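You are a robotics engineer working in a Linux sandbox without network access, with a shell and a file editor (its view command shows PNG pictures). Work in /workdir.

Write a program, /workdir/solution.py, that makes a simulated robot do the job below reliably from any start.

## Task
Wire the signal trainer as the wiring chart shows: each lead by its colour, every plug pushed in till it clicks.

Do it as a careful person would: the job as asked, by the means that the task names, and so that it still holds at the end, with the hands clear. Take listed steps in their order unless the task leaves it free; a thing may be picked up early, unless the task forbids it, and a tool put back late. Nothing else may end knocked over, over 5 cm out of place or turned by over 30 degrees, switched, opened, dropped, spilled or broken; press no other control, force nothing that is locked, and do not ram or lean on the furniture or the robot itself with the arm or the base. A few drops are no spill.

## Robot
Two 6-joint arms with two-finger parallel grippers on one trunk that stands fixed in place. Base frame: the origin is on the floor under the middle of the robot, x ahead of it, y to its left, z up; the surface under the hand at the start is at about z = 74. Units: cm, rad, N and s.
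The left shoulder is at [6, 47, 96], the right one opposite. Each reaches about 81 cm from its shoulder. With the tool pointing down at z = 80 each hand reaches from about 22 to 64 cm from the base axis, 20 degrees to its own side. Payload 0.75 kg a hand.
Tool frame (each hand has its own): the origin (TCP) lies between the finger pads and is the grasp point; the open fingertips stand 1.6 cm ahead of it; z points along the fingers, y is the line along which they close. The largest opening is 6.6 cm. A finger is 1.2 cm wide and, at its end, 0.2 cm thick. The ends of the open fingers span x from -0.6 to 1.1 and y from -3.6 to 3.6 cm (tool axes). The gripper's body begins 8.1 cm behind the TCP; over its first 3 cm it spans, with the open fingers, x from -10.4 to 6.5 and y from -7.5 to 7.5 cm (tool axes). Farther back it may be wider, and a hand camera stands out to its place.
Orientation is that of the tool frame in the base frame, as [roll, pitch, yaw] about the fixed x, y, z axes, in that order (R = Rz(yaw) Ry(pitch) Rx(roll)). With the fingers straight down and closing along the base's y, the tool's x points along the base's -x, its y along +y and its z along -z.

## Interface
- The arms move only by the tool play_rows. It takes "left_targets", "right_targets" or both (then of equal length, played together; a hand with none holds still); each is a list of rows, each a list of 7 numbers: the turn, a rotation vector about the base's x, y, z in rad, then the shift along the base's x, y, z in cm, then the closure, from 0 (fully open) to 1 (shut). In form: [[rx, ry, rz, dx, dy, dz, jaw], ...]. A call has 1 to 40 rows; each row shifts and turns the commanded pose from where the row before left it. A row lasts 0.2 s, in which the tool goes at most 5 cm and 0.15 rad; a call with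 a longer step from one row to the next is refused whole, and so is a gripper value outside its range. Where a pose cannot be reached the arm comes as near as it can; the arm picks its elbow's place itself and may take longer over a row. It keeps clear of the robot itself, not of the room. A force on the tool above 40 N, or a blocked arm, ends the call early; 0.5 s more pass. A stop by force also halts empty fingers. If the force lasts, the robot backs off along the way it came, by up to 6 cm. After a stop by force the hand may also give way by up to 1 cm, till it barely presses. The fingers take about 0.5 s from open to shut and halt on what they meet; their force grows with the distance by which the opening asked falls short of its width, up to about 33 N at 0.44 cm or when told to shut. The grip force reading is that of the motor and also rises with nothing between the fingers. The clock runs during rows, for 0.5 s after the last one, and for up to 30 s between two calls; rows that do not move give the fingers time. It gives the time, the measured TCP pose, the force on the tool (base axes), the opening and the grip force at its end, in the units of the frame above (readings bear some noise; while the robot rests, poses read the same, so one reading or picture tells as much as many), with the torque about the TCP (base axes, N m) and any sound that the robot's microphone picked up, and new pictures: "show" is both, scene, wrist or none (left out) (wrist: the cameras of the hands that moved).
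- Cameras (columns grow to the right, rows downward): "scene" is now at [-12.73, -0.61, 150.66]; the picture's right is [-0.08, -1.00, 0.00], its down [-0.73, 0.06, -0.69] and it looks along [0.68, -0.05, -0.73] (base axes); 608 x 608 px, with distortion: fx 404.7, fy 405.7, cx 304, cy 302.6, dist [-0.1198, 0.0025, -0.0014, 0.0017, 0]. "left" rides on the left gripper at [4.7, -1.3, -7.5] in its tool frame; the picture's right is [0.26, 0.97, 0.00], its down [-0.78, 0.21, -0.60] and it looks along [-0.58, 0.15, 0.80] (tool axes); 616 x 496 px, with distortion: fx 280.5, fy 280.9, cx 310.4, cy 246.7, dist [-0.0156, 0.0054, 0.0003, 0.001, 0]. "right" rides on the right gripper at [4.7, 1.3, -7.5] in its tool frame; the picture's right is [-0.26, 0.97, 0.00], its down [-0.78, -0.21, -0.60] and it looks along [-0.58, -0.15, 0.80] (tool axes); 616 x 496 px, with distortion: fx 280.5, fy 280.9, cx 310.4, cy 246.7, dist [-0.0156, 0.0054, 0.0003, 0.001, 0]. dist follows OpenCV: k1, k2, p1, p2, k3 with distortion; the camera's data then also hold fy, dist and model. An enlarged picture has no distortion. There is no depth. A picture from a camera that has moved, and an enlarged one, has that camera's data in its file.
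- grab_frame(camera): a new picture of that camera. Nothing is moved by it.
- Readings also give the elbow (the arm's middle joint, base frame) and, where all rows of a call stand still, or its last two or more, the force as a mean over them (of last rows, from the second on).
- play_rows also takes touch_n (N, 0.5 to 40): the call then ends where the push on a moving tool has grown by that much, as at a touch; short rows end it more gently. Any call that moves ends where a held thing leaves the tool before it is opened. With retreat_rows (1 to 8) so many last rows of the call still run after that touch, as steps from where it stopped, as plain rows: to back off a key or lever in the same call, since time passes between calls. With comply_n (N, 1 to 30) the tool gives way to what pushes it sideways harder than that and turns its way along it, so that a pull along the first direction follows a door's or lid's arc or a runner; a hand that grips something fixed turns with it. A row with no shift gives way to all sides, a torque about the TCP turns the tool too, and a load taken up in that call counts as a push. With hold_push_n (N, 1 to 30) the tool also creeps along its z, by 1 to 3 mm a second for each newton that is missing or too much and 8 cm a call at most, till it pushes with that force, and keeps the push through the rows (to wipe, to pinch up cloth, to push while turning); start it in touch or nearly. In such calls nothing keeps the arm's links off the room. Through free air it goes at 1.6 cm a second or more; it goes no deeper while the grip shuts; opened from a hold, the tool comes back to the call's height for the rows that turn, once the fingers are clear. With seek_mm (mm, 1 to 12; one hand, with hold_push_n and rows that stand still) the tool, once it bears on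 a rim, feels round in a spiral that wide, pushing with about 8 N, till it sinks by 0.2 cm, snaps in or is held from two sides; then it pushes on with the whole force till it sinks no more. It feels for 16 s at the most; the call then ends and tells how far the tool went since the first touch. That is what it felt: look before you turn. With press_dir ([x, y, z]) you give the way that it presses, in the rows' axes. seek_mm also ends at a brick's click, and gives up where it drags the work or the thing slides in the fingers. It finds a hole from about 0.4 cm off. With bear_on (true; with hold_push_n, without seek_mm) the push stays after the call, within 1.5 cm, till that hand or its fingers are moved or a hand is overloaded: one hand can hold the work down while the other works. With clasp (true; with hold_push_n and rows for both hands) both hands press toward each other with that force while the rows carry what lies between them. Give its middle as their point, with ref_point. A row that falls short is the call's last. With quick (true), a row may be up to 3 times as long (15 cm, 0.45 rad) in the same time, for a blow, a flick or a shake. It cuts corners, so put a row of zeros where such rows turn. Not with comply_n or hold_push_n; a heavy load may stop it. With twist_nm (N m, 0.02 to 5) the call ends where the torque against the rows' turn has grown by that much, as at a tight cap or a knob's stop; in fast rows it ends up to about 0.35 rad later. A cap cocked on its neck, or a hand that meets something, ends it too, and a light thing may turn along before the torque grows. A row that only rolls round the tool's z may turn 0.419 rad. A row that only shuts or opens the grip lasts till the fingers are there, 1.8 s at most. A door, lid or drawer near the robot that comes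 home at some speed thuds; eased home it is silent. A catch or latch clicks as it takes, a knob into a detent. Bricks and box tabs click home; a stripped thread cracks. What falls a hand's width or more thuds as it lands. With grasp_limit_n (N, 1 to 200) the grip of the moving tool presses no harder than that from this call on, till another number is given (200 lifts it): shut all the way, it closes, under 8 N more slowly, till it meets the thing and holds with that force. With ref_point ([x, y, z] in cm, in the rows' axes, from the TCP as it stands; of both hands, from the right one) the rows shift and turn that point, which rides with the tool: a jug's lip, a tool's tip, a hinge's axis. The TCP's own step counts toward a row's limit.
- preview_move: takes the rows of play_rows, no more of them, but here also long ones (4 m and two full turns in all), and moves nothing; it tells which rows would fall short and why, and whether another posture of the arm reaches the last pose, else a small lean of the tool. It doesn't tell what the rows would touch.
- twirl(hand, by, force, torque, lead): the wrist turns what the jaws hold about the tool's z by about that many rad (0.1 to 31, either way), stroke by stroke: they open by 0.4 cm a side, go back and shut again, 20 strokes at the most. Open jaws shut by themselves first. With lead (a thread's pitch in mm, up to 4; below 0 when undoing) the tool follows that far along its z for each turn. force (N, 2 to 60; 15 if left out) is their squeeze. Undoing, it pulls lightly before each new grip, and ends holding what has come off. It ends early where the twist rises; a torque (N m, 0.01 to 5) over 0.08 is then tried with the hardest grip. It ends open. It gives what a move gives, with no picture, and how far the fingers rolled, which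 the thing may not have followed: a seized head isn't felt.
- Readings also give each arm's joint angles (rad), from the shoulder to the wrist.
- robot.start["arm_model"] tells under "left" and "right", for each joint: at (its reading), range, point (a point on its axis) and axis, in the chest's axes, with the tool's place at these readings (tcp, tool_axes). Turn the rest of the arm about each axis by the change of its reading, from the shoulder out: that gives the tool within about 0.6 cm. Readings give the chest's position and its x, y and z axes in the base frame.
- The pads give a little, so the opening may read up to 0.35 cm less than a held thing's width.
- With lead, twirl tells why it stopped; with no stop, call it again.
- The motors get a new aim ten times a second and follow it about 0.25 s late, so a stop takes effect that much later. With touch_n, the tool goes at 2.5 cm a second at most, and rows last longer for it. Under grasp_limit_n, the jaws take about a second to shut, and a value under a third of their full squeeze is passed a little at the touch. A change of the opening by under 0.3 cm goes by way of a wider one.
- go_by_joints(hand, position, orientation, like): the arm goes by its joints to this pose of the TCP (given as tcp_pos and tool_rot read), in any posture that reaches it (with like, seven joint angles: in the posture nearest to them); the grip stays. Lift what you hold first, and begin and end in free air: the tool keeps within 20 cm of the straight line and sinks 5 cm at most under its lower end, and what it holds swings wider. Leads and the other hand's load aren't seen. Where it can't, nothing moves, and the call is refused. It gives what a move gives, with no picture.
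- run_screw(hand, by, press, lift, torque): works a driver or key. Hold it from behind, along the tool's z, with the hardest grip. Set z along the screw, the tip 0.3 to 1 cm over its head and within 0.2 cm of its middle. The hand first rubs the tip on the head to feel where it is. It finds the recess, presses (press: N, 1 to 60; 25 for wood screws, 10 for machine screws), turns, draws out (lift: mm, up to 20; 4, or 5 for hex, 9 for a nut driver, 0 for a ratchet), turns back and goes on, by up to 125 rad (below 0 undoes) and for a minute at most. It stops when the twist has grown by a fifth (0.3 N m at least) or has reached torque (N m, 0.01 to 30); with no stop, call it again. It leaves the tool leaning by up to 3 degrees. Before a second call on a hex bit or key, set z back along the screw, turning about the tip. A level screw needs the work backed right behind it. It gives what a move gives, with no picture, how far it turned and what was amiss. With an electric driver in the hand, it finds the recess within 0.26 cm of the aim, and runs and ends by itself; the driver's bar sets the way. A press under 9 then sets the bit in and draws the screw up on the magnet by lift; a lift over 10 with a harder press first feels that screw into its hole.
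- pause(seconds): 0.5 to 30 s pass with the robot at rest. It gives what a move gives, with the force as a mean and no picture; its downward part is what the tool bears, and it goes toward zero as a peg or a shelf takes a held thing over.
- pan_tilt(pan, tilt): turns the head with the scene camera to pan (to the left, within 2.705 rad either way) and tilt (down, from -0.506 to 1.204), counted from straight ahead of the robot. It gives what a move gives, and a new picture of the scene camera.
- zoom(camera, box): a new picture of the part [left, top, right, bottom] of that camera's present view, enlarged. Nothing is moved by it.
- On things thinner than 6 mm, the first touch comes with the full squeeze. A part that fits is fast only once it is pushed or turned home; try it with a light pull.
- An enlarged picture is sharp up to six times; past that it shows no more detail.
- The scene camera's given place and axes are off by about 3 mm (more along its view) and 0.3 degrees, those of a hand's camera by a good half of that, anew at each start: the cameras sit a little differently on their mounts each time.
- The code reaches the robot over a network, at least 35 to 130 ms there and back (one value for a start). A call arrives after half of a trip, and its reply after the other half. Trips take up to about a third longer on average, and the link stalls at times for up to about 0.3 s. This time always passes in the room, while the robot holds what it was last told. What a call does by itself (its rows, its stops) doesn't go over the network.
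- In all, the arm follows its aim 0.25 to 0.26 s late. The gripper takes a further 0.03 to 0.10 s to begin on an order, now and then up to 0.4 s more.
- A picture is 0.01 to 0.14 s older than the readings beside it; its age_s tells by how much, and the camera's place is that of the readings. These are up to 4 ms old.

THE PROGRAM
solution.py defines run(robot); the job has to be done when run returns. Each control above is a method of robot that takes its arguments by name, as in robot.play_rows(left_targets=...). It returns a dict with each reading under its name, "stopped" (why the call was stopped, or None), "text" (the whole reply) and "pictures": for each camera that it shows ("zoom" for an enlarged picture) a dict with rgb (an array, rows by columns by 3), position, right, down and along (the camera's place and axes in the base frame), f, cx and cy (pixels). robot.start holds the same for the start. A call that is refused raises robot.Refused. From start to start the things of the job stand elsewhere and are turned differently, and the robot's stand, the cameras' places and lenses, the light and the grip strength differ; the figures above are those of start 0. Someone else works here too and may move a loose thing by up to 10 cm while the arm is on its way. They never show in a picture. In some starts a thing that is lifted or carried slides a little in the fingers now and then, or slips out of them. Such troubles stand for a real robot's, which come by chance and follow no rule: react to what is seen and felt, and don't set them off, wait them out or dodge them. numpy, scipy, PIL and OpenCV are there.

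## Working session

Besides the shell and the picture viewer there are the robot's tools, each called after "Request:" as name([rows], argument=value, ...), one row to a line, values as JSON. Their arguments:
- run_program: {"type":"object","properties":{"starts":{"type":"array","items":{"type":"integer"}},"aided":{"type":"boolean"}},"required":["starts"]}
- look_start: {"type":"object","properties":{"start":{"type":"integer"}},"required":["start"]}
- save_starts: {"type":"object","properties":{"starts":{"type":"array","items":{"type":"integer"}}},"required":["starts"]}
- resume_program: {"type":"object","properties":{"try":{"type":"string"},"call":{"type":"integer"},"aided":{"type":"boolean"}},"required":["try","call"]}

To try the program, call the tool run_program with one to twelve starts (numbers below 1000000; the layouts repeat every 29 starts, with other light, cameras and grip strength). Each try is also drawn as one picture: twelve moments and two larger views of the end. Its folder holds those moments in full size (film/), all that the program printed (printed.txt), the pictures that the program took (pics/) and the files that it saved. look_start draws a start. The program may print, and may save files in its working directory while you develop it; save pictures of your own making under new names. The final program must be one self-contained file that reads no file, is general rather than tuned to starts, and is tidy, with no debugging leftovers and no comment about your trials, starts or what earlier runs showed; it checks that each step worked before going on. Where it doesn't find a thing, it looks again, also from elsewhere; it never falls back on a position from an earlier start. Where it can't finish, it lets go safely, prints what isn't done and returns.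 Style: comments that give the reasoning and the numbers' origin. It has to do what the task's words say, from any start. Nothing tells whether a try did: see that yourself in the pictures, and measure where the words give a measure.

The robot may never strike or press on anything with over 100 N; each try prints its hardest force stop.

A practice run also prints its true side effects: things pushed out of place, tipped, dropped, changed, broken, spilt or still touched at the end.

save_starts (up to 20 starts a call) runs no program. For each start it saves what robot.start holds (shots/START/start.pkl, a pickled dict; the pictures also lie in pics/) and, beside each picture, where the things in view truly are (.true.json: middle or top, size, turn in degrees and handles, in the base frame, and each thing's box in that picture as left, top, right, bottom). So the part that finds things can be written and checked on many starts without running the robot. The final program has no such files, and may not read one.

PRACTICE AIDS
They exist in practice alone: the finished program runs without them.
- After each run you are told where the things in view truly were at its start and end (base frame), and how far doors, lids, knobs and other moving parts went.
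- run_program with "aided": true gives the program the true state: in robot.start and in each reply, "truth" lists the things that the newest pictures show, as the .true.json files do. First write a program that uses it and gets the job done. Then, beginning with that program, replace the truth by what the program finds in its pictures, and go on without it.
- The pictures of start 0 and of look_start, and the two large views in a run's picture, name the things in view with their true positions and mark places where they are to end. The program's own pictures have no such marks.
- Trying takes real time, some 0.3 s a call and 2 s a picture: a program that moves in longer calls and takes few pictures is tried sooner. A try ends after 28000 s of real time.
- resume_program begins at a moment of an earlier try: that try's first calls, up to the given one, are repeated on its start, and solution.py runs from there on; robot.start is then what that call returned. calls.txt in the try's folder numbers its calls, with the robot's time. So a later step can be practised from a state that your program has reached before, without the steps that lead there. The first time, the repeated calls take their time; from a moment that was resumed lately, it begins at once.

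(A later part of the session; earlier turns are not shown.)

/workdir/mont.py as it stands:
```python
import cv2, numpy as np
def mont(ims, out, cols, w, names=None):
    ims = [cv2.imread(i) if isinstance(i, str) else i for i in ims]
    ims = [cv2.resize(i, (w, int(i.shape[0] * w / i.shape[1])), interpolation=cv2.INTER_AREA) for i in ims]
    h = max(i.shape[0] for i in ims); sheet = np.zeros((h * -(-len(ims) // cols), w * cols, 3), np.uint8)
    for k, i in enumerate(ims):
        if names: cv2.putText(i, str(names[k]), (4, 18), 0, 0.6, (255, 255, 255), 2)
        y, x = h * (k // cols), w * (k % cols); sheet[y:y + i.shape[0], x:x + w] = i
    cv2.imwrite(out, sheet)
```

Request:
run_program(starts=[514,519,520,521,522,523,524,525,526,527,528,529])

```text
start 514: the program ran to its end; ended at 709 s after 458 calls; force stops 0; side effects: none; picture: runs/031_start514/film.png
truly, at the start (base frame, cm): yellow lead middle [26.5, 4.2, 74.3]; yellow plug middle [26.2, 26.2, 74.6], turned -49.0 degrees; yellow plug middle [26.3, -17.8, 74.6], turned -52.0 degrees; black lead middle [32.5, 11.2, 74.3]; black plug middle [36.1, 32.9, 74.6], turned -60.0 degrees; black plug middle [31.0, -10.8, 74.6], turned 10.0 degrees; red lead middle [41.2, -9.2, 74.3]; red plug middle [40.5, 12.6, 74.6], turned -81.0 degrees; red plug middle [40.9, -31.1, 74.6], turned -67.0 degrees; green lead middle [39.7, 1.9, 74.4]; green plug middle [37.2, 23.7, 74.6], turned -59.0 degrees; green plug middle [43.5, -19.7, 74.7], turned -76.0 degrees; blue lead middle [50.1, 1.4, 74.3]; blue plug middle [46.9, 23.2, 74.6], turned -54.0 degrees; blue plug middle [52.9, -20.4, 74.6], turned -59.0 degrees; solenoid coil middle [37.7, -39.8, 76.1], turned -93.0 degrees
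truly, at the end (base frame, cm): yellow lead middle [40.8, 11.0, 75.8]; yellow plug middle [52.5, 9.3, 77.6], turned -91.0 degrees; yellow plug middle [52.5, 15.7, 77.6], turned -88.0 degrees; black lead middle [40.7, -17.6, 75.9]; black plug middle [52.5, -19.9, 77.6], turned -97.0 degrees; black plug middle [52.5, -13.5, 77.6], turned -50.0 degrees; red lead middle [42.0, 15.8, 75.8]; red plug middle [52.5, 4.8, 77.6], turned -91.0 degrees; red plug middle [52.5, 28.1, 77.6], turned -85.0 degrees; green lead middle [41.7, -16.0, 75.7]; green plug middle [52.5, -26.1, 77.6], turned -89.0 degrees; green plug middle [52.4, -4.5, 77.6], turned -89.0 degrees; blue lead middle [41.7, 10.4, 75.6]; blue plug middle [52.4, 0.3, 77.6], turned -90.0 degrees; blue plug middle [52.5, 21.9, 77.6], turned -89.0 degrees; solenoid coil middle [37.7, -39.8, 76.1], turned -93.0 degrees
truly, parts that move: flat card box right lid wing turns from 90 (shut) to 0 (open) degrees: 0 at the start, 0 to 0 on the way, 0 at the end; flat card box lid flap turns from 90 (shut) to 0 (open) degrees: 0 at the start, 0 to 0 on the way, 0 at the end
All leads are wired.

start 519: the program ran to its end; ended at 824 s after 521 calls; force stops 0; side effects: none; picture: runs/031_start519/film.png
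truly, at the start (base frame, cm): yellow lead middle [29.7, 6.8, 74.3]; yellow plug middle [30.7, 28.6, 74.6], turned -62.0 degrees; yellow plug middle [28.0, -14.9, 74.6], turned -73.0 degrees; black lead middle [29.2, 0.2, 74.4]; black plug middle [26.1, 22.0, 74.6], turned -10.0 degrees; black plug middle [32.7, -21.5, 74.6], turned -111.0 degrees; red lead middle [44.4, -13.6, 74.4]; red plug middle [38.4, 7.1, 74.7], turned -65.0 degrees; red plug middle [46.8, -35.3, 74.6], turned -40.0 degrees; green lead middle [42.2, -3.8, 74.3]; green plug middle [41.5, 18.0, 74.6], turned -65.0 degrees; green plug middle [42.2, -25.6, 74.6], turned -75.0 degrees; blue lead middle [49.9, 6.2, 74.3]; blue plug middle [53.0, 28.0, 74.6], turned -55.0 degrees; blue plug middle [46.6, -15.5, 74.6], turned -44.0 degrees; solenoid coil middle [37.7, -44.8, 76.1], turned -93.0 degrees
truly, at the end (base frame, cm): yellow lead middle [40.7, 6.5, 75.8]; yellow plug middle [52.5, 4.3, 77.6], turned -88.0 degrees; yellow plug middle [52.5, 10.7, 77.6], turned 93.0 degrees; black lead middle [40.9, -23.4, 75.6]; black plug middle [52.5, -24.9, 77.6], turned -83.0 degrees; black plug middle [52.5, -18.5, 77.6], turned 91.0 degrees; red lead middle [42.7, 13.0, 76.3]; red plug middle [52.5, 23.1, 77.6], turned 92.0 degrees; red plug middle [52.5, -0.2, 77.6], turned -94.0 degrees; green lead middle [41.7, -20.9, 75.9]; green plug middle [52.5, -31.1, 77.6], turned -93.0 degrees; green plug middle [52.4, -9.5, 77.6], turned -89.0 degrees; blue lead middle [41.7, 5.3, 76.1]; blue plug middle [52.5, -4.7, 77.6], turned -90.0 degrees; blue plug middle [52.5, 16.9, 77.6], turned -88.0 degrees; solenoid coil middle [37.7, -44.8, 76.1], turned -93.0 degrees
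truly, parts that move: flat card box right lid wing turns from 90 (shut) to 0 (open) degrees: 0 at the start, 0 to 0 on the way, 0 at the end; flat card box lid flap turns from 90 (shut) to 0 (open) degrees: 0 at the start, 0 to 0 on the way, 0 at the end
All leads are wired.

start 520: the program ran to its end; ended at 804 s after 526 calls; force stops 0; side effects: none; picture: runs/031_start520/film.png
truly, at the start (base frame, cm): yellow lead middle [25.7, -1.8, 74.3]; yellow plug middle [24.2, 20.1, 74.6], turned -46.0 degrees; yellow plug middle [26.7, -23.8, 74.6], turned -49.0 degrees; black lead middle [29.8, 8.9, 74.3]; black plug middle [31.2, 30.8, 74.6], turned -68.0 degrees; black plug middle [28.0, -13.1, 74.6], turned -64.0 degrees; red lead middle [46.6, -5.1, 74.3]; red plug middle [50.7, 16.5, 74.6], turned -117.0 degrees; red plug middle [42.3, -26.7, 74.6], turned -10.0 degrees; green lead middle [42.0, 13.2, 74.3]; green plug middle [42.7, 35.2, 74.6], turned -66.0 degrees; green plug middle [40.9, -8.8, 74.6], turned -62.0 degrees; blue lead middle [46.4, 3.3, 74.3]; blue plug middle [48.4, 25.1, 74.6], turned -69.0 degrees; blue plug middle [44.4, -18.6, 74.7], turned -92.0 degrees; solenoid coil middle [37.7, -39.8, 76.1], turned -93.0 degrees
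truly, at the end (base frame, cm): yellow lead middle [40.8, 10.8, 75.8]; yellow plug middle [52.5, 9.3, 77.6], turned -85.0 degrees; yellow plug middle [52.5, 15.7, 77.6], turned -93.0 degrees; black lead middle [40.7, -17.9, 75.7]; black plug middle [52.5, -19.9, 77.6], turned -97.0 degrees; black plug middle [52.4, -13.5, 77.6], turned -72.0 degrees; red lead middle [42.0, 15.9, 75.7]; red plug middle [52.5, 4.8, 77.6], turned -89.0 degrees; red plug middle [52.5, 28.1, 77.6], turned -91.0 degrees; green lead middle [41.7, -15.5, 76.0]; green plug middle [52.5, -26.1, 77.6], turned -91.0 degrees; green plug middle [52.5, -4.5, 77.6], turned -89.0 degrees; blue lead middle [41.7, 10.5, 75.7]; blue plug middle [52.5, 0.3, 77.6], turned -90.0 degrees; blue plug middle [52.5, 21.9, 77.6], turned -91.0 degrees; solenoid coil middle [37.7, -39.8, 76.1], turned -93.0 degrees
truly, parts that move: flat card box right lid wing turns from 90 (shut) to 0 (open) degrees: 0 at the start, 0 to 0 on the way, 0 at the end; flat card box lid flap turns from 90 (shut) to 0 (open) degrees: 0 at the start, 0 to 0 on the way, 0 at the end
All leads are wired.

start 521: the program ran to its end; ended at 793 s after 521 calls; force stops 0; side effects: none; picture: runs/031_start521/film.png
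truly, at the start (base frame, cm): yellow lead middle [25.8, -15.8, 74.3]; yellow plug middle [27.6, 6.1, 74.6], turned -55.0 degrees; yellow plug middle [23.7, -37.7, 74.6], turned -57.0 degrees; black lead middle [29.7, -5.5, 74.3]; black plug middle [30.9, 16.4, 74.6], turned -67.0 degrees; black plug middle [28.2, -27.5, 74.6], turned -64.0 degrees; red lead middle [39.2, -19.1, 74.3]; red plug middle [38.5, 2.9, 74.6], turned -85.0 degrees; red plug middle [39.7, -41.1, 74.6], turned -47.0 degrees; green lead middle [47.8, -6.9, 74.4]; green plug middle [43.0, 14.5, 74.6], turned 8.0 degrees; green plug middle [50.3, -28.7, 74.6], turned -120.0 degrees; blue lead middle [44.7, -9.7, 74.3]; blue plug middle [49.1, 11.3, 74.6], turned -109.0 degrees; blue plug middle [41.0, -30.6, 74.6], turned -107.0 degrees; flat card box lid flap middle [40.5, 32.2, 74.1], turned to 0.0 degrees (shut 90.0, open 0.0)
truly, at the end (base frame, cm): yellow lead middle [40.6, 1.8, 75.9]; yellow plug middle [52.4, -0.8, 77.6], turned 92.0 degrees; yellow plug middle [52.5, 5.7, 77.6], turned -90.0 degrees; black lead middle [40.8, -28.2, 75.9]; black plug middle [52.5, -29.9, 77.6], turned -92.0 degrees; black plug middle [52.5, -23.5, 77.6], turned 89.0 degrees; red lead middle [42.6, 7.8, 76.3]; red plug middle [52.5, 18.1, 77.6], turned 95.0 degrees; red plug middle [52.4, -5.2, 77.6], turned -92.0 degrees; green lead middle [41.8, -26.2, 75.8]; green plug middle [52.5, -36.1, 77.6], turned -90.0 degrees; green plug middle [52.5, -14.5, 77.6], turned 90.0 degrees; blue lead middle [41.9, 0.5, 75.5]; blue plug middle [52.5, 11.9, 77.6], turned 90.0 degrees; blue plug middle [52.5, -9.7, 77.6], turned -92.0 degrees; flat card box right lid wing middle [29.8, 41.7, 74.1], turned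 to 0.0 degrees (shut 90.0, open 0.0)
truly, parts that move: flat card box lid flap turns from 90 (shut) to 0 (open) degrees: 0 at the start, 0 to 0 on the way, 0 at the end; flat card box right lid wing turns from 90 (shut) to 0 (open) degrees: 0 at the start, 0 to 0 on the way, 0 at the end
Setback: the fingers closed to 0.0 cm on the blue plug.
All leads are wired.

start 522: the program ran to its end; ended at 833 s after 528 calls; force stops 0; side effects: none; picture: runs/031_start522/film.png
truly, at the start (base frame, cm): yellow lead middle [25.0, 0.9, 74.3]; yellow plug middle [22.6, 22.8, 74.6], turned -44.0 degrees; yellow plug middle [27.0, -21.0, 74.6], turned -46.0 degrees; black lead middle [41.3, 6.7, 74.3]; black plug middle [39.9, 28.5, 74.6], turned -33.0 degrees; black plug middle [39.4, -15.3, 74.6], turned -46.0 degrees; red lead middle [35.7, -9.4, 74.3]; red plug middle [35.5, 12.6, 74.6], turned -93.0 degrees; red plug middle [35.6, -31.4, 74.6], turned -51.0 degrees; green lead middle [46.6, -12.0, 74.3]; green plug middle [45.0, 9.6, 74.6], turned -81.0 degrees; green plug middle [44.3, -33.8, 74.6], turned -79.0 degrees; blue lead middle [48.7, -4.8, 74.4]; blue plug middle [52.3, 15.7, 74.6], turned -155.0 degrees; blue plug middle [42.6, -25.2, 74.6], turned -172.0 degrees; solenoid coil middle [37.7, -44.8, 76.1], turned -93.0 degrees
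truly, at the end (base frame, cm): yellow lead middle [40.8, 6.1, 75.9]; yellow plug middle [52.5, 4.3, 77.6], turned -91.0 degrees; yellow plug middle [52.4, 10.7, 77.6], turned 88.0 degrees; black lead middle [40.7, -22.3, 75.9]; black plug middle [52.4, -24.9, 77.6], turned -94.0 degrees; black plug middle [52.5, -18.5, 77.6], turned 86.0 degrees; red lead middle [42.0, 10.9, 75.7]; red plug middle [52.4, -0.2, 77.6], turned -90.0 degrees; red plug middle [52.5, 23.1, 77.6], turned -86.0 degrees; green lead middle [41.8, -20.8, 75.7]; green plug middle [52.5, -31.1, 77.6], turned -90.0 degrees; green plug middle [52.5, -9.5, 77.6], turned -94.0 degrees; blue lead middle [41.9, 5.2, 75.7]; blue plug middle [52.5, 16.9, 77.6], turned 92.0 degrees; blue plug middle [52.5, -4.7, 77.6], turned -91.0 degrees; solenoid coil middle [37.7, -44.8, 76.1], turned -93.0 degrees
truly, parts that move: flat card box right lid wing turns from 90 (shut) to 0 (open) degrees: 0 at the start, 0 to 0 on the way, 0 at the end; flat card box lid flap turns from 90 (shut) to 0 (open) degrees: 0 at the start, 0 to 0 on the way, 0 at the end
All leads are wired.

start 523: the program ran to its end; ended at 711 s after 460 calls; force stops 0; side effects: none; picture: runs/031_start523/film.png
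truly, at the start (base frame, cm): yellow lead middle [25.7, -2.5, 74.3]; yellow plug middle [27.6, 19.4, 74.6], turned -55.0 degrees; yellow plug middle [23.4, -24.4, 74.6], turned -57.0 degrees; black lead middle [37.1, -6.7, 74.3]; black plug middle [31.6, 14.4, 74.6], turned -37.0 degrees; black plug middle [40.2, -28.4, 74.6], turned -55.0 degrees; red lead middle [35.9, -5.6, 74.4]; red plug middle [36.2, 15.9, 74.6], turned 28.0 degrees; red plug middle [33.5, -27.2, 74.6], turned -147.0 degrees; green lead middle [45.8, 10.1, 74.3]; green plug middle [47.1, 32.1, 74.6], turned -61.0 degrees; green plug middle [44.2, -11.9, 74.6], turned -57.0 degrees; blue lead middle [50.2, -7.4, 74.3]; blue plug middle [50.6, 14.6, 74.6], turned -51.0 degrees; blue plug middle [51.6, -29.3, 74.6], turned -56.0 degrees; solenoid coil middle [37.7, -39.8, 76.1], turned -93.0 degrees
truly, at the end (base frame, cm): yellow lead middle [40.8, 11.5, 75.7]; yellow plug middle [52.5, 9.3, 77.6], turned -87.0 degrees; yellow plug middle [52.5, 15.7, 77.6], turned -93.0 degrees; black lead middle [40.6, -17.4, 75.9]; black plug middle [52.4, -19.9, 77.6], turned -101.0 degrees; black plug middle [52.5, -13.5, 77.6], turned -70.0 degrees; red lead middle [42.0, 15.8, 76.1]; red plug middle [52.5, 4.8, 77.6], turned -91.0 degrees; red plug middle [52.5, 28.1, 77.6], turned -87.0 degrees; green lead middle [41.8, -16.0, 75.7]; green plug middle [52.5, -26.1, 77.6], turned -92.0 degrees; green plug middle [52.5, -4.5, 77.6], turned -90.0 degrees; blue lead middle [41.8, 10.4, 75.6]; blue plug middle [52.5, 0.3, 77.6], turned -89.0 degrees; blue plug middle [52.5, 21.9, 77.6], turned -91.0 degrees; solenoid coil middle [37.7, -39.8, 76.1], turned -93.0 degrees
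truly, parts that move: flat card box right lid wing turns from 90 (shut) to 0 (open) degrees: 0 at the start, 0 to 0 on the way, 0 at the end; flat card box lid flap turns from 90 (shut) to 0 (open) degrees: 0 at the start, 0 to 0 on the way, 0 at the end
All leads are wired.

start 524: the program ran to its end; ended at 668 s after 444 calls; force stops 0; side effects: none; picture: runs/031_start524/film.png
truly, at the start (base frame, cm): yellow lead middle [27.3, -5.5, 74.3]; yellow plug middle [22.8, 16.0, 74.6], turned -38.0 degrees; yellow plug middle [31.5, -27.1, 74.6], turned -41.0 degrees; black lead middle [32.2, 10.1, 74.3]; black plug middle [34.0, 32.1, 74.6], turned -60.0 degrees; black plug middle [30.1, -11.8, 74.6], turned -63.0 degrees; red lead middle [37.4, -5.4, 74.3]; red plug middle [35.0, 16.6, 74.6], turned -177.0 degrees; red plug middle [40.2, -27.2, 74.6], turned -4.0 degrees; green lead middle [44.4, -8.4, 74.3]; green plug middle [40.4, 13.3, 74.6], turned -53.0 degrees; green plug middle [48.2, -30.0, 74.6], turned -50.0 degrees; blue lead middle [47.5, 6.7, 74.3]; blue plug middle [45.6, 28.6, 74.6], turned -58.0 degrees; blue plug middle [49.1, -15.2, 74.6], turned -62.0 degrees; solenoid coil middle [37.7, -39.8, 76.1], turned -93.0 degrees
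truly, at the end (base frame, cm): yellow lead middle [40.8, 11.1, 75.8]; yellow plug middle [52.4, 9.3, 77.6], turned -91.0 degrees; yellow plug middle [52.5, 15.7, 77.6], turned -90.0 degrees; black lead middle [40.7, -17.8, 75.9]; black plug middle [52.5, -19.9, 77.6], turned -97.0 degrees; black plug middle [52.5, -13.5, 77.6], turned 4.0 degrees; red lead middle [42.0, 15.8, 75.7]; red plug middle [52.5, 4.8, 77.6], turned -91.0 degrees; red plug middle [52.5, 28.1, 77.6], turned -92.0 degrees; green lead middle [41.7, -15.9, 75.7]; green plug middle [52.5, -26.1, 77.6], turned -90.0 degrees; green plug middle [52.5, -4.5, 77.6], turned -90.0 degrees; blue lead middle [41.8, 10.5, 75.6]; blue plug middle [52.5, 0.3, 77.6], turned -90.0 degrees; blue plug middle [52.5, 21.9, 77.6], turned -90.0 degrees; solenoid coil middle [37.7, -39.8, 76.1], turned -93.0 degrees
truly, parts that move: flat card box right lid wing turns from 90 (shut) to 0 (open) degrees: 0 at the start, 0 to 0 on the way, 0 at the end; flat card box lid flap turns from 90 (shut) to 0 (open) degrees: 0 at the start, 0 to 0 on the way, 0 at the end
All leads are wired.

start 525: the program ran to its end; ended at 778 s after 518 calls; force stops 0; side effects: none; picture: runs/031_start525/film.png
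truly, at the start (base frame, cm): yellow lead middle [24.2, 9.9, 74.3]; yellow plug middle [22.7, 31.9, 74.6], turned -46.0 degrees; yellow plug middle [25.3, -12.0, 74.6], turned -49.0 degrees; black lead middle [27.7, -3.6, 74.3]; black plug middle [27.3, 18.4, 74.6], turned -63.0 degrees; black plug middle [27.8, -25.6, 74.6], turned -59.0 degrees; red lead middle [36.4, -0.3, 74.3]; red plug middle [34.8, 21.7, 74.6], turned -89.0 degrees; red plug middle [37.6, -22.2, 74.6], turned -48.0 degrees; green lead middle [52.3, 12.7, 74.3]; green plug middle [53.6, 34.7, 74.6], turned -67.0 degrees; green plug middle [50.6, -9.2, 74.6], turned -64.0 degrees; blue lead middle [47.8, 1.0, 74.3]; blue plug middle [50.5, 22.8, 74.6], turned -70.0 degrees; blue plug middle [44.8, -20.8, 74.6], turned -74.0 degrees; solenoid coil middle [37.7, -39.8, 76.1], turned -93.0 degrees
truly, at the end (base frame, cm): yellow lead middle [40.9, 11.1, 75.9]; yellow plug middle [52.5, 15.7, 77.6], turned 100.0 degrees; yellow plug middle [52.5, 9.3, 77.6], turned 91.0 degrees; black lead middle [40.7, -17.4, 75.8]; black plug middle [52.5, -19.9, 77.6], turned -94.0 degrees; black plug middle [52.5, -13.5, 77.6], turned 81.0 degrees; red lead middle [42.0, 15.8, 75.8]; red plug middle [52.4, 4.8, 77.6], turned -92.0 degrees; red plug middle [52.5, 28.1, 77.6], turned -87.0 degrees; green lead middle [41.7, -15.9, 75.7]; green plug middle [52.4, -26.1, 77.6], turned -94.0 degrees; green plug middle [52.5, -4.5, 77.6], turned -90.0 degrees; blue lead middle [41.7, 10.4, 75.7]; blue plug middle [52.5, 0.3, 77.6], turned -90.0 degrees; blue plug middle [52.5, 21.9, 77.6], turned -90.0 degrees; solenoid coil middle [37.7, -39.8, 76.1], turned -93.0 degrees
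truly, parts that move: flat card box right lid wing turns from 90 (shut) to 0 (open) degrees: 0 at the start, 0 to 0 on the way, 0 at the end; flat card box lid flap turns from 90 (shut) to 0 (open) degrees: 0 at the start, 0 to 0 on the way, 0 at the end
All leads are wired.

start 526: the program ran to its end; ended at 796 s after 520 calls; force stops 0; side effects: none; picture: runs/031_start526/film.png
truly, at the start (base frame, cm): yellow lead middle [24.3, 6.7, 74.3]; yellow plug middle [22.4, 28.6, 74.6], turned -45.0 degrees; yellow plug middle [25.9, -15.2, 74.6], turned -48.0 degrees; black lead middle [29.8, -2.5, 74.3]; black plug middle [31.6, 19.4, 74.6], turned -68.0 degrees; black plug middle [27.8, -24.4, 74.6], turned -65.0 degrees; red lead middle [46.9, -3.2, 74.3]; red plug middle [44.9, 18.6, 74.6], turned 160.0 degrees; red plug middle [48.2, -25.1, 74.6], turned -52.0 degrees; green lead middle [47.2, 11.9, 74.4]; green plug middle [52.8, 33.1, 74.6], turned -170.0 degrees; green plug middle [42.2, -9.3, 74.6], turned -8.0 degrees; blue lead middle [47.4, 17.3, 74.5]; blue plug middle [49.2, 39.0, 74.6], turned -168.0 degrees; blue plug middle [48.8, -4.7, 74.6], turned -39.0 degrees; solenoid coil middle [37.7, -34.8, 76.1], turned -93.0 degrees
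truly, at the end (base frame, cm): yellow lead middle [40.7, 16.0, 76.1]; yellow plug middle [52.5, 14.3, 77.6], turned 35.0 degrees; yellow plug middle [52.5, 20.7, 77.6], turned 90.0 degrees; black lead middle [40.7, -12.6, 75.8]; black plug middle [52.5, -14.9, 77.6], turned -96.0 degrees; black plug middle [52.5, -8.5, 77.6], turned -90.0 degrees; red lead middle [42.1, 20.9, 75.7]; red plug middle [52.5, 9.8, 77.6], turned -84.0 degrees; red plug middle [52.5, 33.1, 77.6], turned -91.0 degrees; green lead middle [41.8, -10.8, 75.6]; green plug middle [52.5, -21.1, 77.6], turned -91.0 degrees; green plug middle [52.5, 0.5, 77.6], turned -90.0 degrees; blue lead middle [41.7, 15.6, 75.7]; blue plug middle [52.4, 5.3, 77.6], turned -91.0 degrees; blue plug middle [52.5, 26.9, 77.6], turned -90.0 degrees; silencer middle [32.0, -50.5, 77.4], turned 90.0 degrees
truly, parts that move: flat card box lid flap turns from 90 (shut) to 0 (open) degrees: 0 at the start, 0 to 0 on the way, 0 at the end
All leads are wired.

start 527: the program ran to its end; ended at 735 s after 496 calls; force stops 0; side effects: none; picture: runs/031_start527/film.png
truly, at the start (base frame, cm): yellow lead middle [28.8, -8.1, 74.3]; yellow plug middle [26.6, 13.8, 74.6], turned -41.0 degrees; yellow plug middle [31.6, -29.9, 74.6], turned -47.0 degrees; black lead middle [32.7, 10.3, 74.3]; black plug middle [34.8, 32.2, 74.6], turned -77.0 degrees; black plug middle [30.8, -11.6, 74.6], turned -64.0 degrees; red lead middle [36.7, 2.7, 74.3]; red plug middle [37.2, 24.7, 74.6], turned -95.0 degrees; red plug middle [35.9, -19.3, 74.6], turned -53.0 degrees; green lead middle [46.2, 12.6, 74.3]; green plug middle [50.4, 33.7, 74.6], turned -93.0 degrees; green plug middle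 [41.3, -8.5, 74.6], turned -91.0 degrees; blue lead middle [44.8, 8.4, 74.4]; blue plug middle [43.1, 30.2, 74.6], turned 2.0 degrees; blue plug middle [47.4, -13.5, 74.6], turned -150.0 degrees; solenoid coil middle [37.7, -39.8, 76.1], turned -93.0 degrees
truly, at the end (base frame, cm): yellow lead middle [40.8, 11.0, 75.8]; yellow plug middle [52.5, 9.3, 77.6], turned -87.0 degrees; yellow plug middle [52.5, 15.7, 77.6], turned -87.0 degrees; black lead middle [40.7, -16.1, 75.7]; black plug middle [52.5, -19.9, 77.6], turned -95.0 degrees; black plug middle [52.5, -13.5, 77.6], turned 66.0 degrees; red lead middle [42.1, 15.8, 75.7]; red plug middle [52.5, 4.8, 77.6], turned -90.0 degrees; red plug middle [52.5, 28.1, 77.6], turned -88.0 degrees; green lead middle [41.6, -15.8, 76.1]; green plug middle [52.5, -26.1, 77.6], turned -90.0 degrees; green plug middle [52.4, -4.5, 77.6], turned -91.0 degrees; blue lead middle [41.8, 10.4, 75.6]; blue plug middle [52.5, 0.3, 77.6], turned -90.0 degrees; blue plug middle [52.5, 21.9, 77.6], turned -89.0 degrees; solenoid coil middle [37.7, -39.8, 76.1], turned -93.0 degrees
truly, parts that move: flat card box right lid wing turns from 90 (shut) to 0 (open) degrees: 0 at the start, 0 to 0 on the way, 0 at the end; flat card box lid flap turns from 90 (shut) to 0 (open) degrees: 0 at the start, 0 to 0 on the way, 0 at the end
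All leads are wired.

start 528: the program ran to its end; ended at 897 s after 586 calls; force stops 0; side effects: none; picture: runs/031_start528/film.png
truly, at the start (base frame, cm): yellow lead middle [29.4, -9.0, 74.3]; yellow plug middle [23.8, 11.9, 74.6], turned 4.0 degrees; yellow plug middle [31.6, -30.8, 74.6], turned -60.0 degrees; black lead middle [27.6, 2.6, 74.4]; black plug middle [28.0, 24.5, 74.6], turned -50.0 degrees; black plug middle [27.8, -19.2, 74.6], turned -167.0 degrees; red lead middle [38.6, 11.5, 74.3]; red plug middle [38.1, 33.5, 74.6], turned -92.0 degrees; red plug middle [38.8, -10.5, 74.6], turned -50.0 degrees; green lead middle [46.0, 9.1, 74.3]; green plug middle [49.4, 30.9, 74.6], turned -73.0 degrees; green plug middle [41.3, -12.4, 74.6], turned -59.0 degrees; blue lead middle [45.0, -5.5, 74.3]; blue plug middle [49.4, 16.1, 74.6], turned -113.0 degrees; blue plug middle [41.0, -27.2, 74.6], turned -74.0 degrees; solenoid coil middle [37.7, -39.8, 76.1], turned -93.0 degrees
truly, at the end (base frame, cm): yellow lead middle [40.8, 11.0, 76.1]; yellow plug middle [52.5, 9.3, 77.6], turned -89.0 degrees; yellow plug middle [52.5, 15.7, 77.6], turned 90.0 degrees; black lead middle [40.5, -16.7, 76.3]; black plug middle [52.5, -13.5, 77.6], turned -112.0 degrees; black plug middle [52.4, -19.9, 77.6], turned -90.0 degrees; red lead middle [42.1, 15.8, 75.7]; red plug middle [52.5, 4.8, 77.6], turned -90.0 degrees; red plug middle [52.5, 28.1, 77.6], turned -87.0 degrees; green lead middle [41.7, -15.7, 75.6]; green plug middle [52.5, -26.1, 77.5], turned -81.0 degrees; green plug middle [52.4, -4.5, 77.6], turned -91.0 degrees; blue lead middle [43.0, 13.0, 76.5]; blue plug middle [52.5, 21.9, 77.6], turned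 92.0 degrees; blue plug middle [52.5, 0.3, 77.6], turned -91.0 degrees; solenoid coil middle [37.7, -39.8, 76.1], turned -93.0 degrees
truly, parts that move: flat card box right lid wing turns from 90 (shut) to 0 (open) degrees: 0 at the start, 0 to 0 on the way, 0 at the end; flat card box lid flap turns from 90 (shut) to 0 (open) degrees: 0 at the start, 0 to 0 on the way, 0 at the end
All leads are wired.

start 529: the program ran to its end; ended at 745 s after 499 calls; force stops 0; side effects: none; picture: runs/031_start529/film.png
truly, at the start (base frame, cm): yellow lead middle [24.5, 12.2, 74.3]; yellow plug middle [23.5, 34.1, 74.6], turned -47.0 degrees; yellow plug middle [25.1, -9.8, 74.6], turned -50.0 degrees; black lead middle [34.4, 9.3, 74.3]; black plug middle [35.8, 31.2, 74.6], turned 26.0 degrees; black plug middle [32.8, -12.7, 74.7], turned -93.0 degrees; red lead middle [33.0, -5.5, 74.4]; red plug middle [34.4, 16.4, 74.7], turned -95.0 degrees; red plug middle [31.5, -27.4, 74.6], turned -36.0 degrees; green lead middle [41.6, -2.9, 74.3]; green plug middle [42.4, 19.1, 74.6], turned -66.0 degrees; green plug middle [40.4, -24.9, 74.6], turned -63.0 degrees; blue lead middle [46.3, -8.6, 74.3]; blue plug middle [45.5, 13.4, 74.6], turned -61.0 degrees; blue plug middle [46.7, -30.6, 74.6], turned -65.0 degrees; solenoid coil middle [37.7, -39.8, 76.1], turned -93.0 degrees
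truly, at the end (base frame, cm): yellow lead middle [40.7, 11.0, 76.1]; yellow plug middle [52.4, 9.3, 77.6], turned -87.0 degrees; yellow plug middle [52.5, 15.7, 77.6], turned 90.0 degrees; black lead middle [40.6, -17.4, 75.9]; black plug middle [52.4, -19.9, 77.6], turned -99.0 degrees; black plug middle [52.5, -13.5, 77.6], turned -46.0 degrees; red lead middle [42.0, 15.8, 75.7]; red plug middle [52.5, 4.8, 77.6], turned -90.0 degrees; red plug middle [52.5, 28.1, 77.6], turned -88.0 degrees; green lead middle [41.7, -16.0, 75.7]; green plug middle [52.5, -26.1, 77.6], turned -90.0 degrees; green plug middle [52.5, -4.5, 77.6], turned -89.0 degrees; blue lead middle [41.8, 10.4, 75.7]; blue plug middle [52.5, 0.3, 77.6], turned -90.0 degrees; blue plug middle [52.5, 21.9, 77.6], turned -89.0 degrees; solenoid coil middle [37.7, -39.8, 76.1], turned -93.0 degrees
truly, parts that move: flat card box right lid wing turns from 90 (shut) to 0 (open) degrees: 0 at the start, 0 to 0 on the way, 0 at the end; flat card box lid flap turns from 90 (shut) to 0 (open) degrees: 0 at the start, 0 to 0 on the way, 0 at the end
All leads are wired.
```

```bash
cd /workdir && md5sum solution.py final_031.py runs/031_start529/solution.py && ls runs/031_start521/pics | grep png | sed 's/.png//; s/_zoom//' | tr '\n' ' '; echo; ls runs/031_start528/film
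```

```text
19e6344babfddeea67fa054fde421361  solution.py
19e6344babfddeea67fa054fde421361  final_031.py
19e6344babfddeea67fa054fde421361  runs/031_start529/solution.py
000_left 000_right 000_scene 003_scene 004 005 006 007 008 009 010 011 014_right 016 027 031 032 038 040 041 044 046 049 064 065 068_right 070 082 086 087 089 092 093 095 098 100 116 117 120_right 122 133 136 137 142 145 146 148 150 153 166 167 170_left 172 186 187 190_right 192 217 218 221_left 223 233 236 237 239 242 243 245 247 249 263 264 267_right 269 279 282 283 288 290 291 293 295 297 312 313 316_right 318 325 328 329 331 333 334 336 339 341 353 354 357_right 359 369 372 373 378 380 381 383 385 387 402 403 405_right 407 430 431 433_left 435 445 448 449 452 454 455 457 459 461 473 474 477_right 479 489 492 493 497 499 500 503 505 507 518 519 521_right 523 534 537 538 540 542 543 545 547 549 564 565 
00_0s.png
01_51s.png
02_80s.png
03_114s.png
04_147s.png
05_216s.png
06_282s.png
07_373s.png
08_466s.png
09_580s.png
10_730s.png
11_897s.png
```

View /workdir/runs/031_start528/film.png

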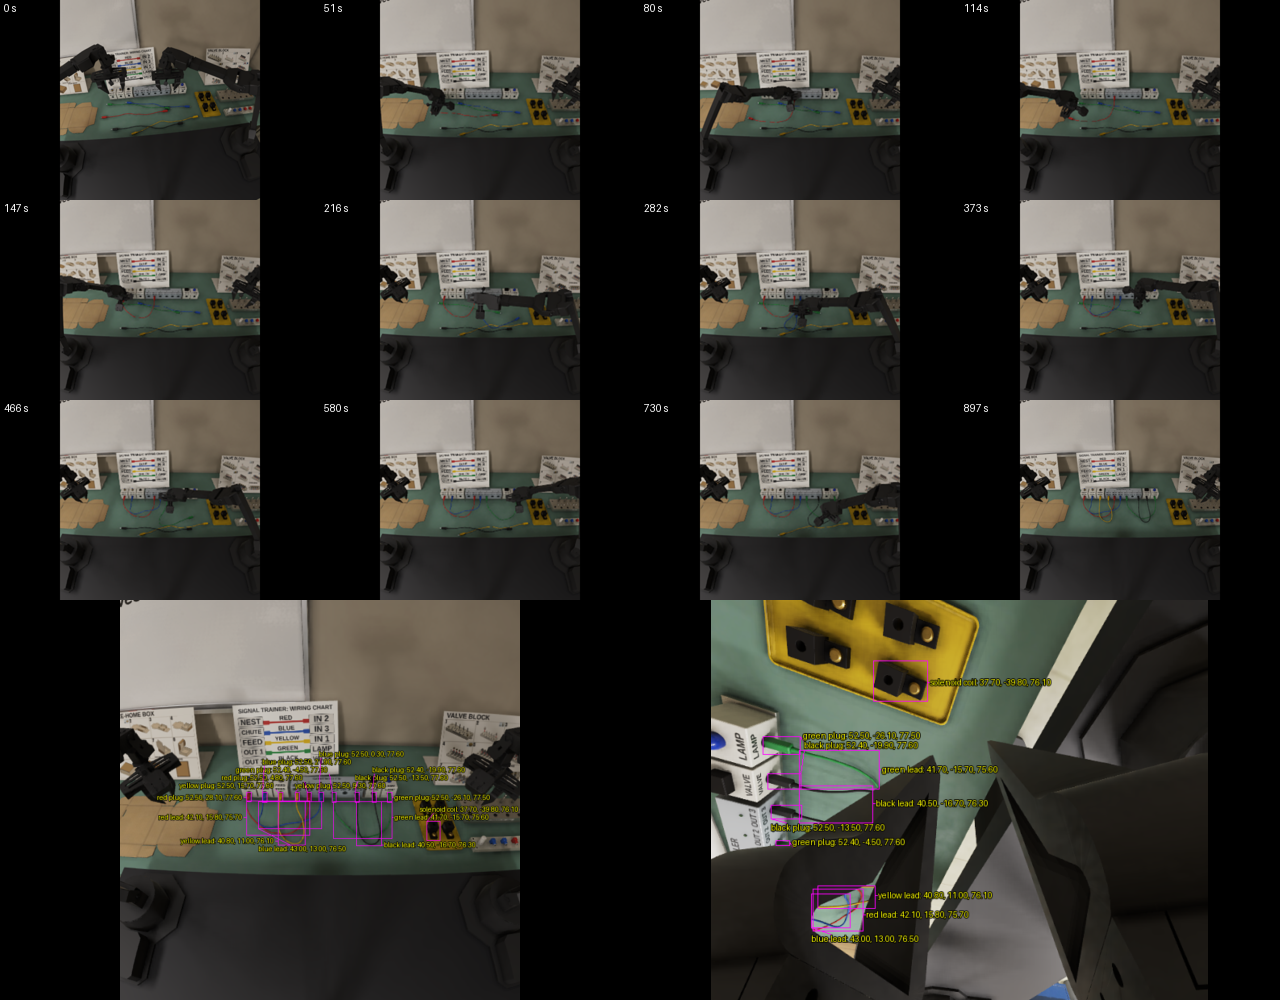

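```bash
cd /workdir && python3 - <<'EOF'
import glob, cv2, numpy as np
from mont import mont
d = 'runs/031_start528/pics/'
last = sorted(glob.glob(d + '*_zoom.png'))[-2:]
def mid(f):
    im = cv2.imread(f); return im
mont([d + '009_zoom.png', last[1], last[0]] + [glob.glob(f'runs/031_start521/pics/{k}_*.png')[0] for k in (170, 172, 190)], 'm_end.png', 3, 600,
     ['528 chart', '528 end left', '528 end right', '521:170', '521:172', '521:190'])
EOF
```

```text
(no output)
```

View /workdir/m_end.png

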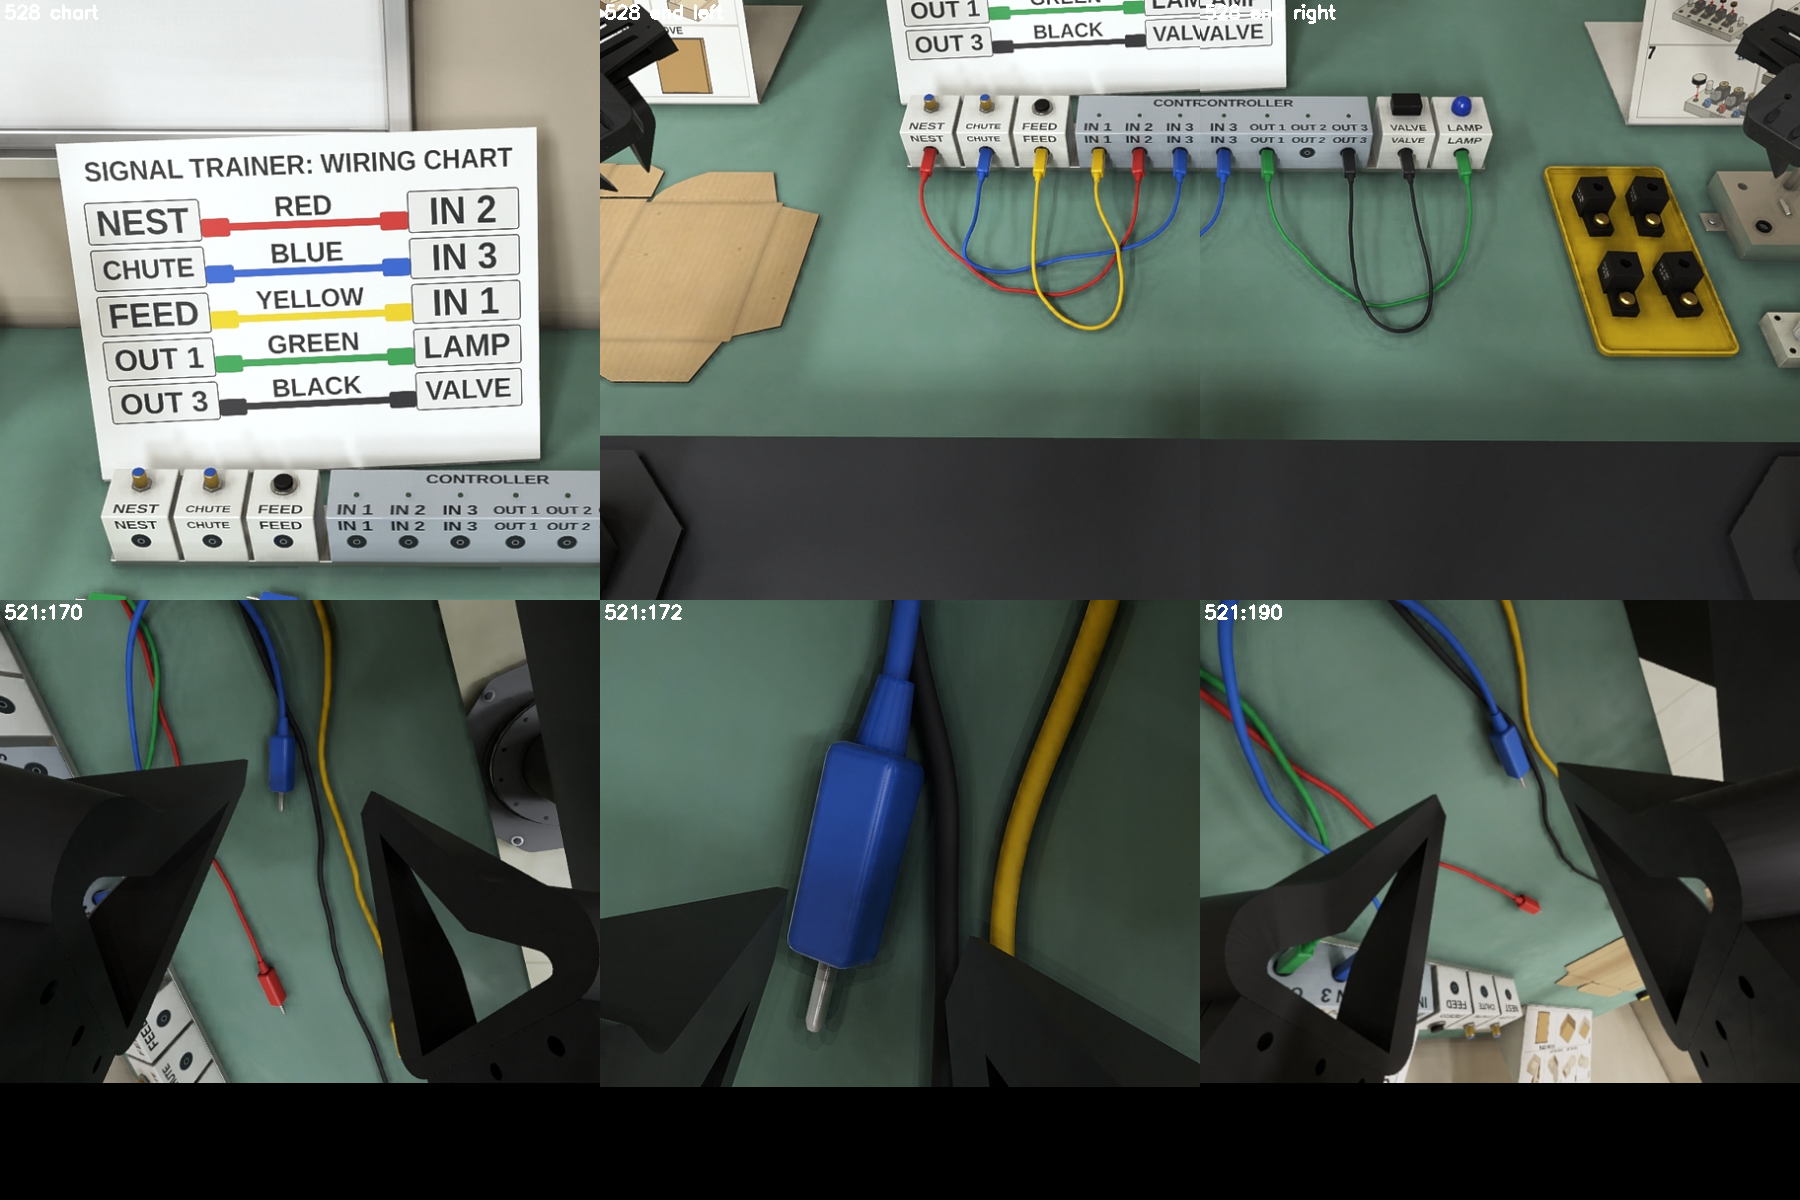

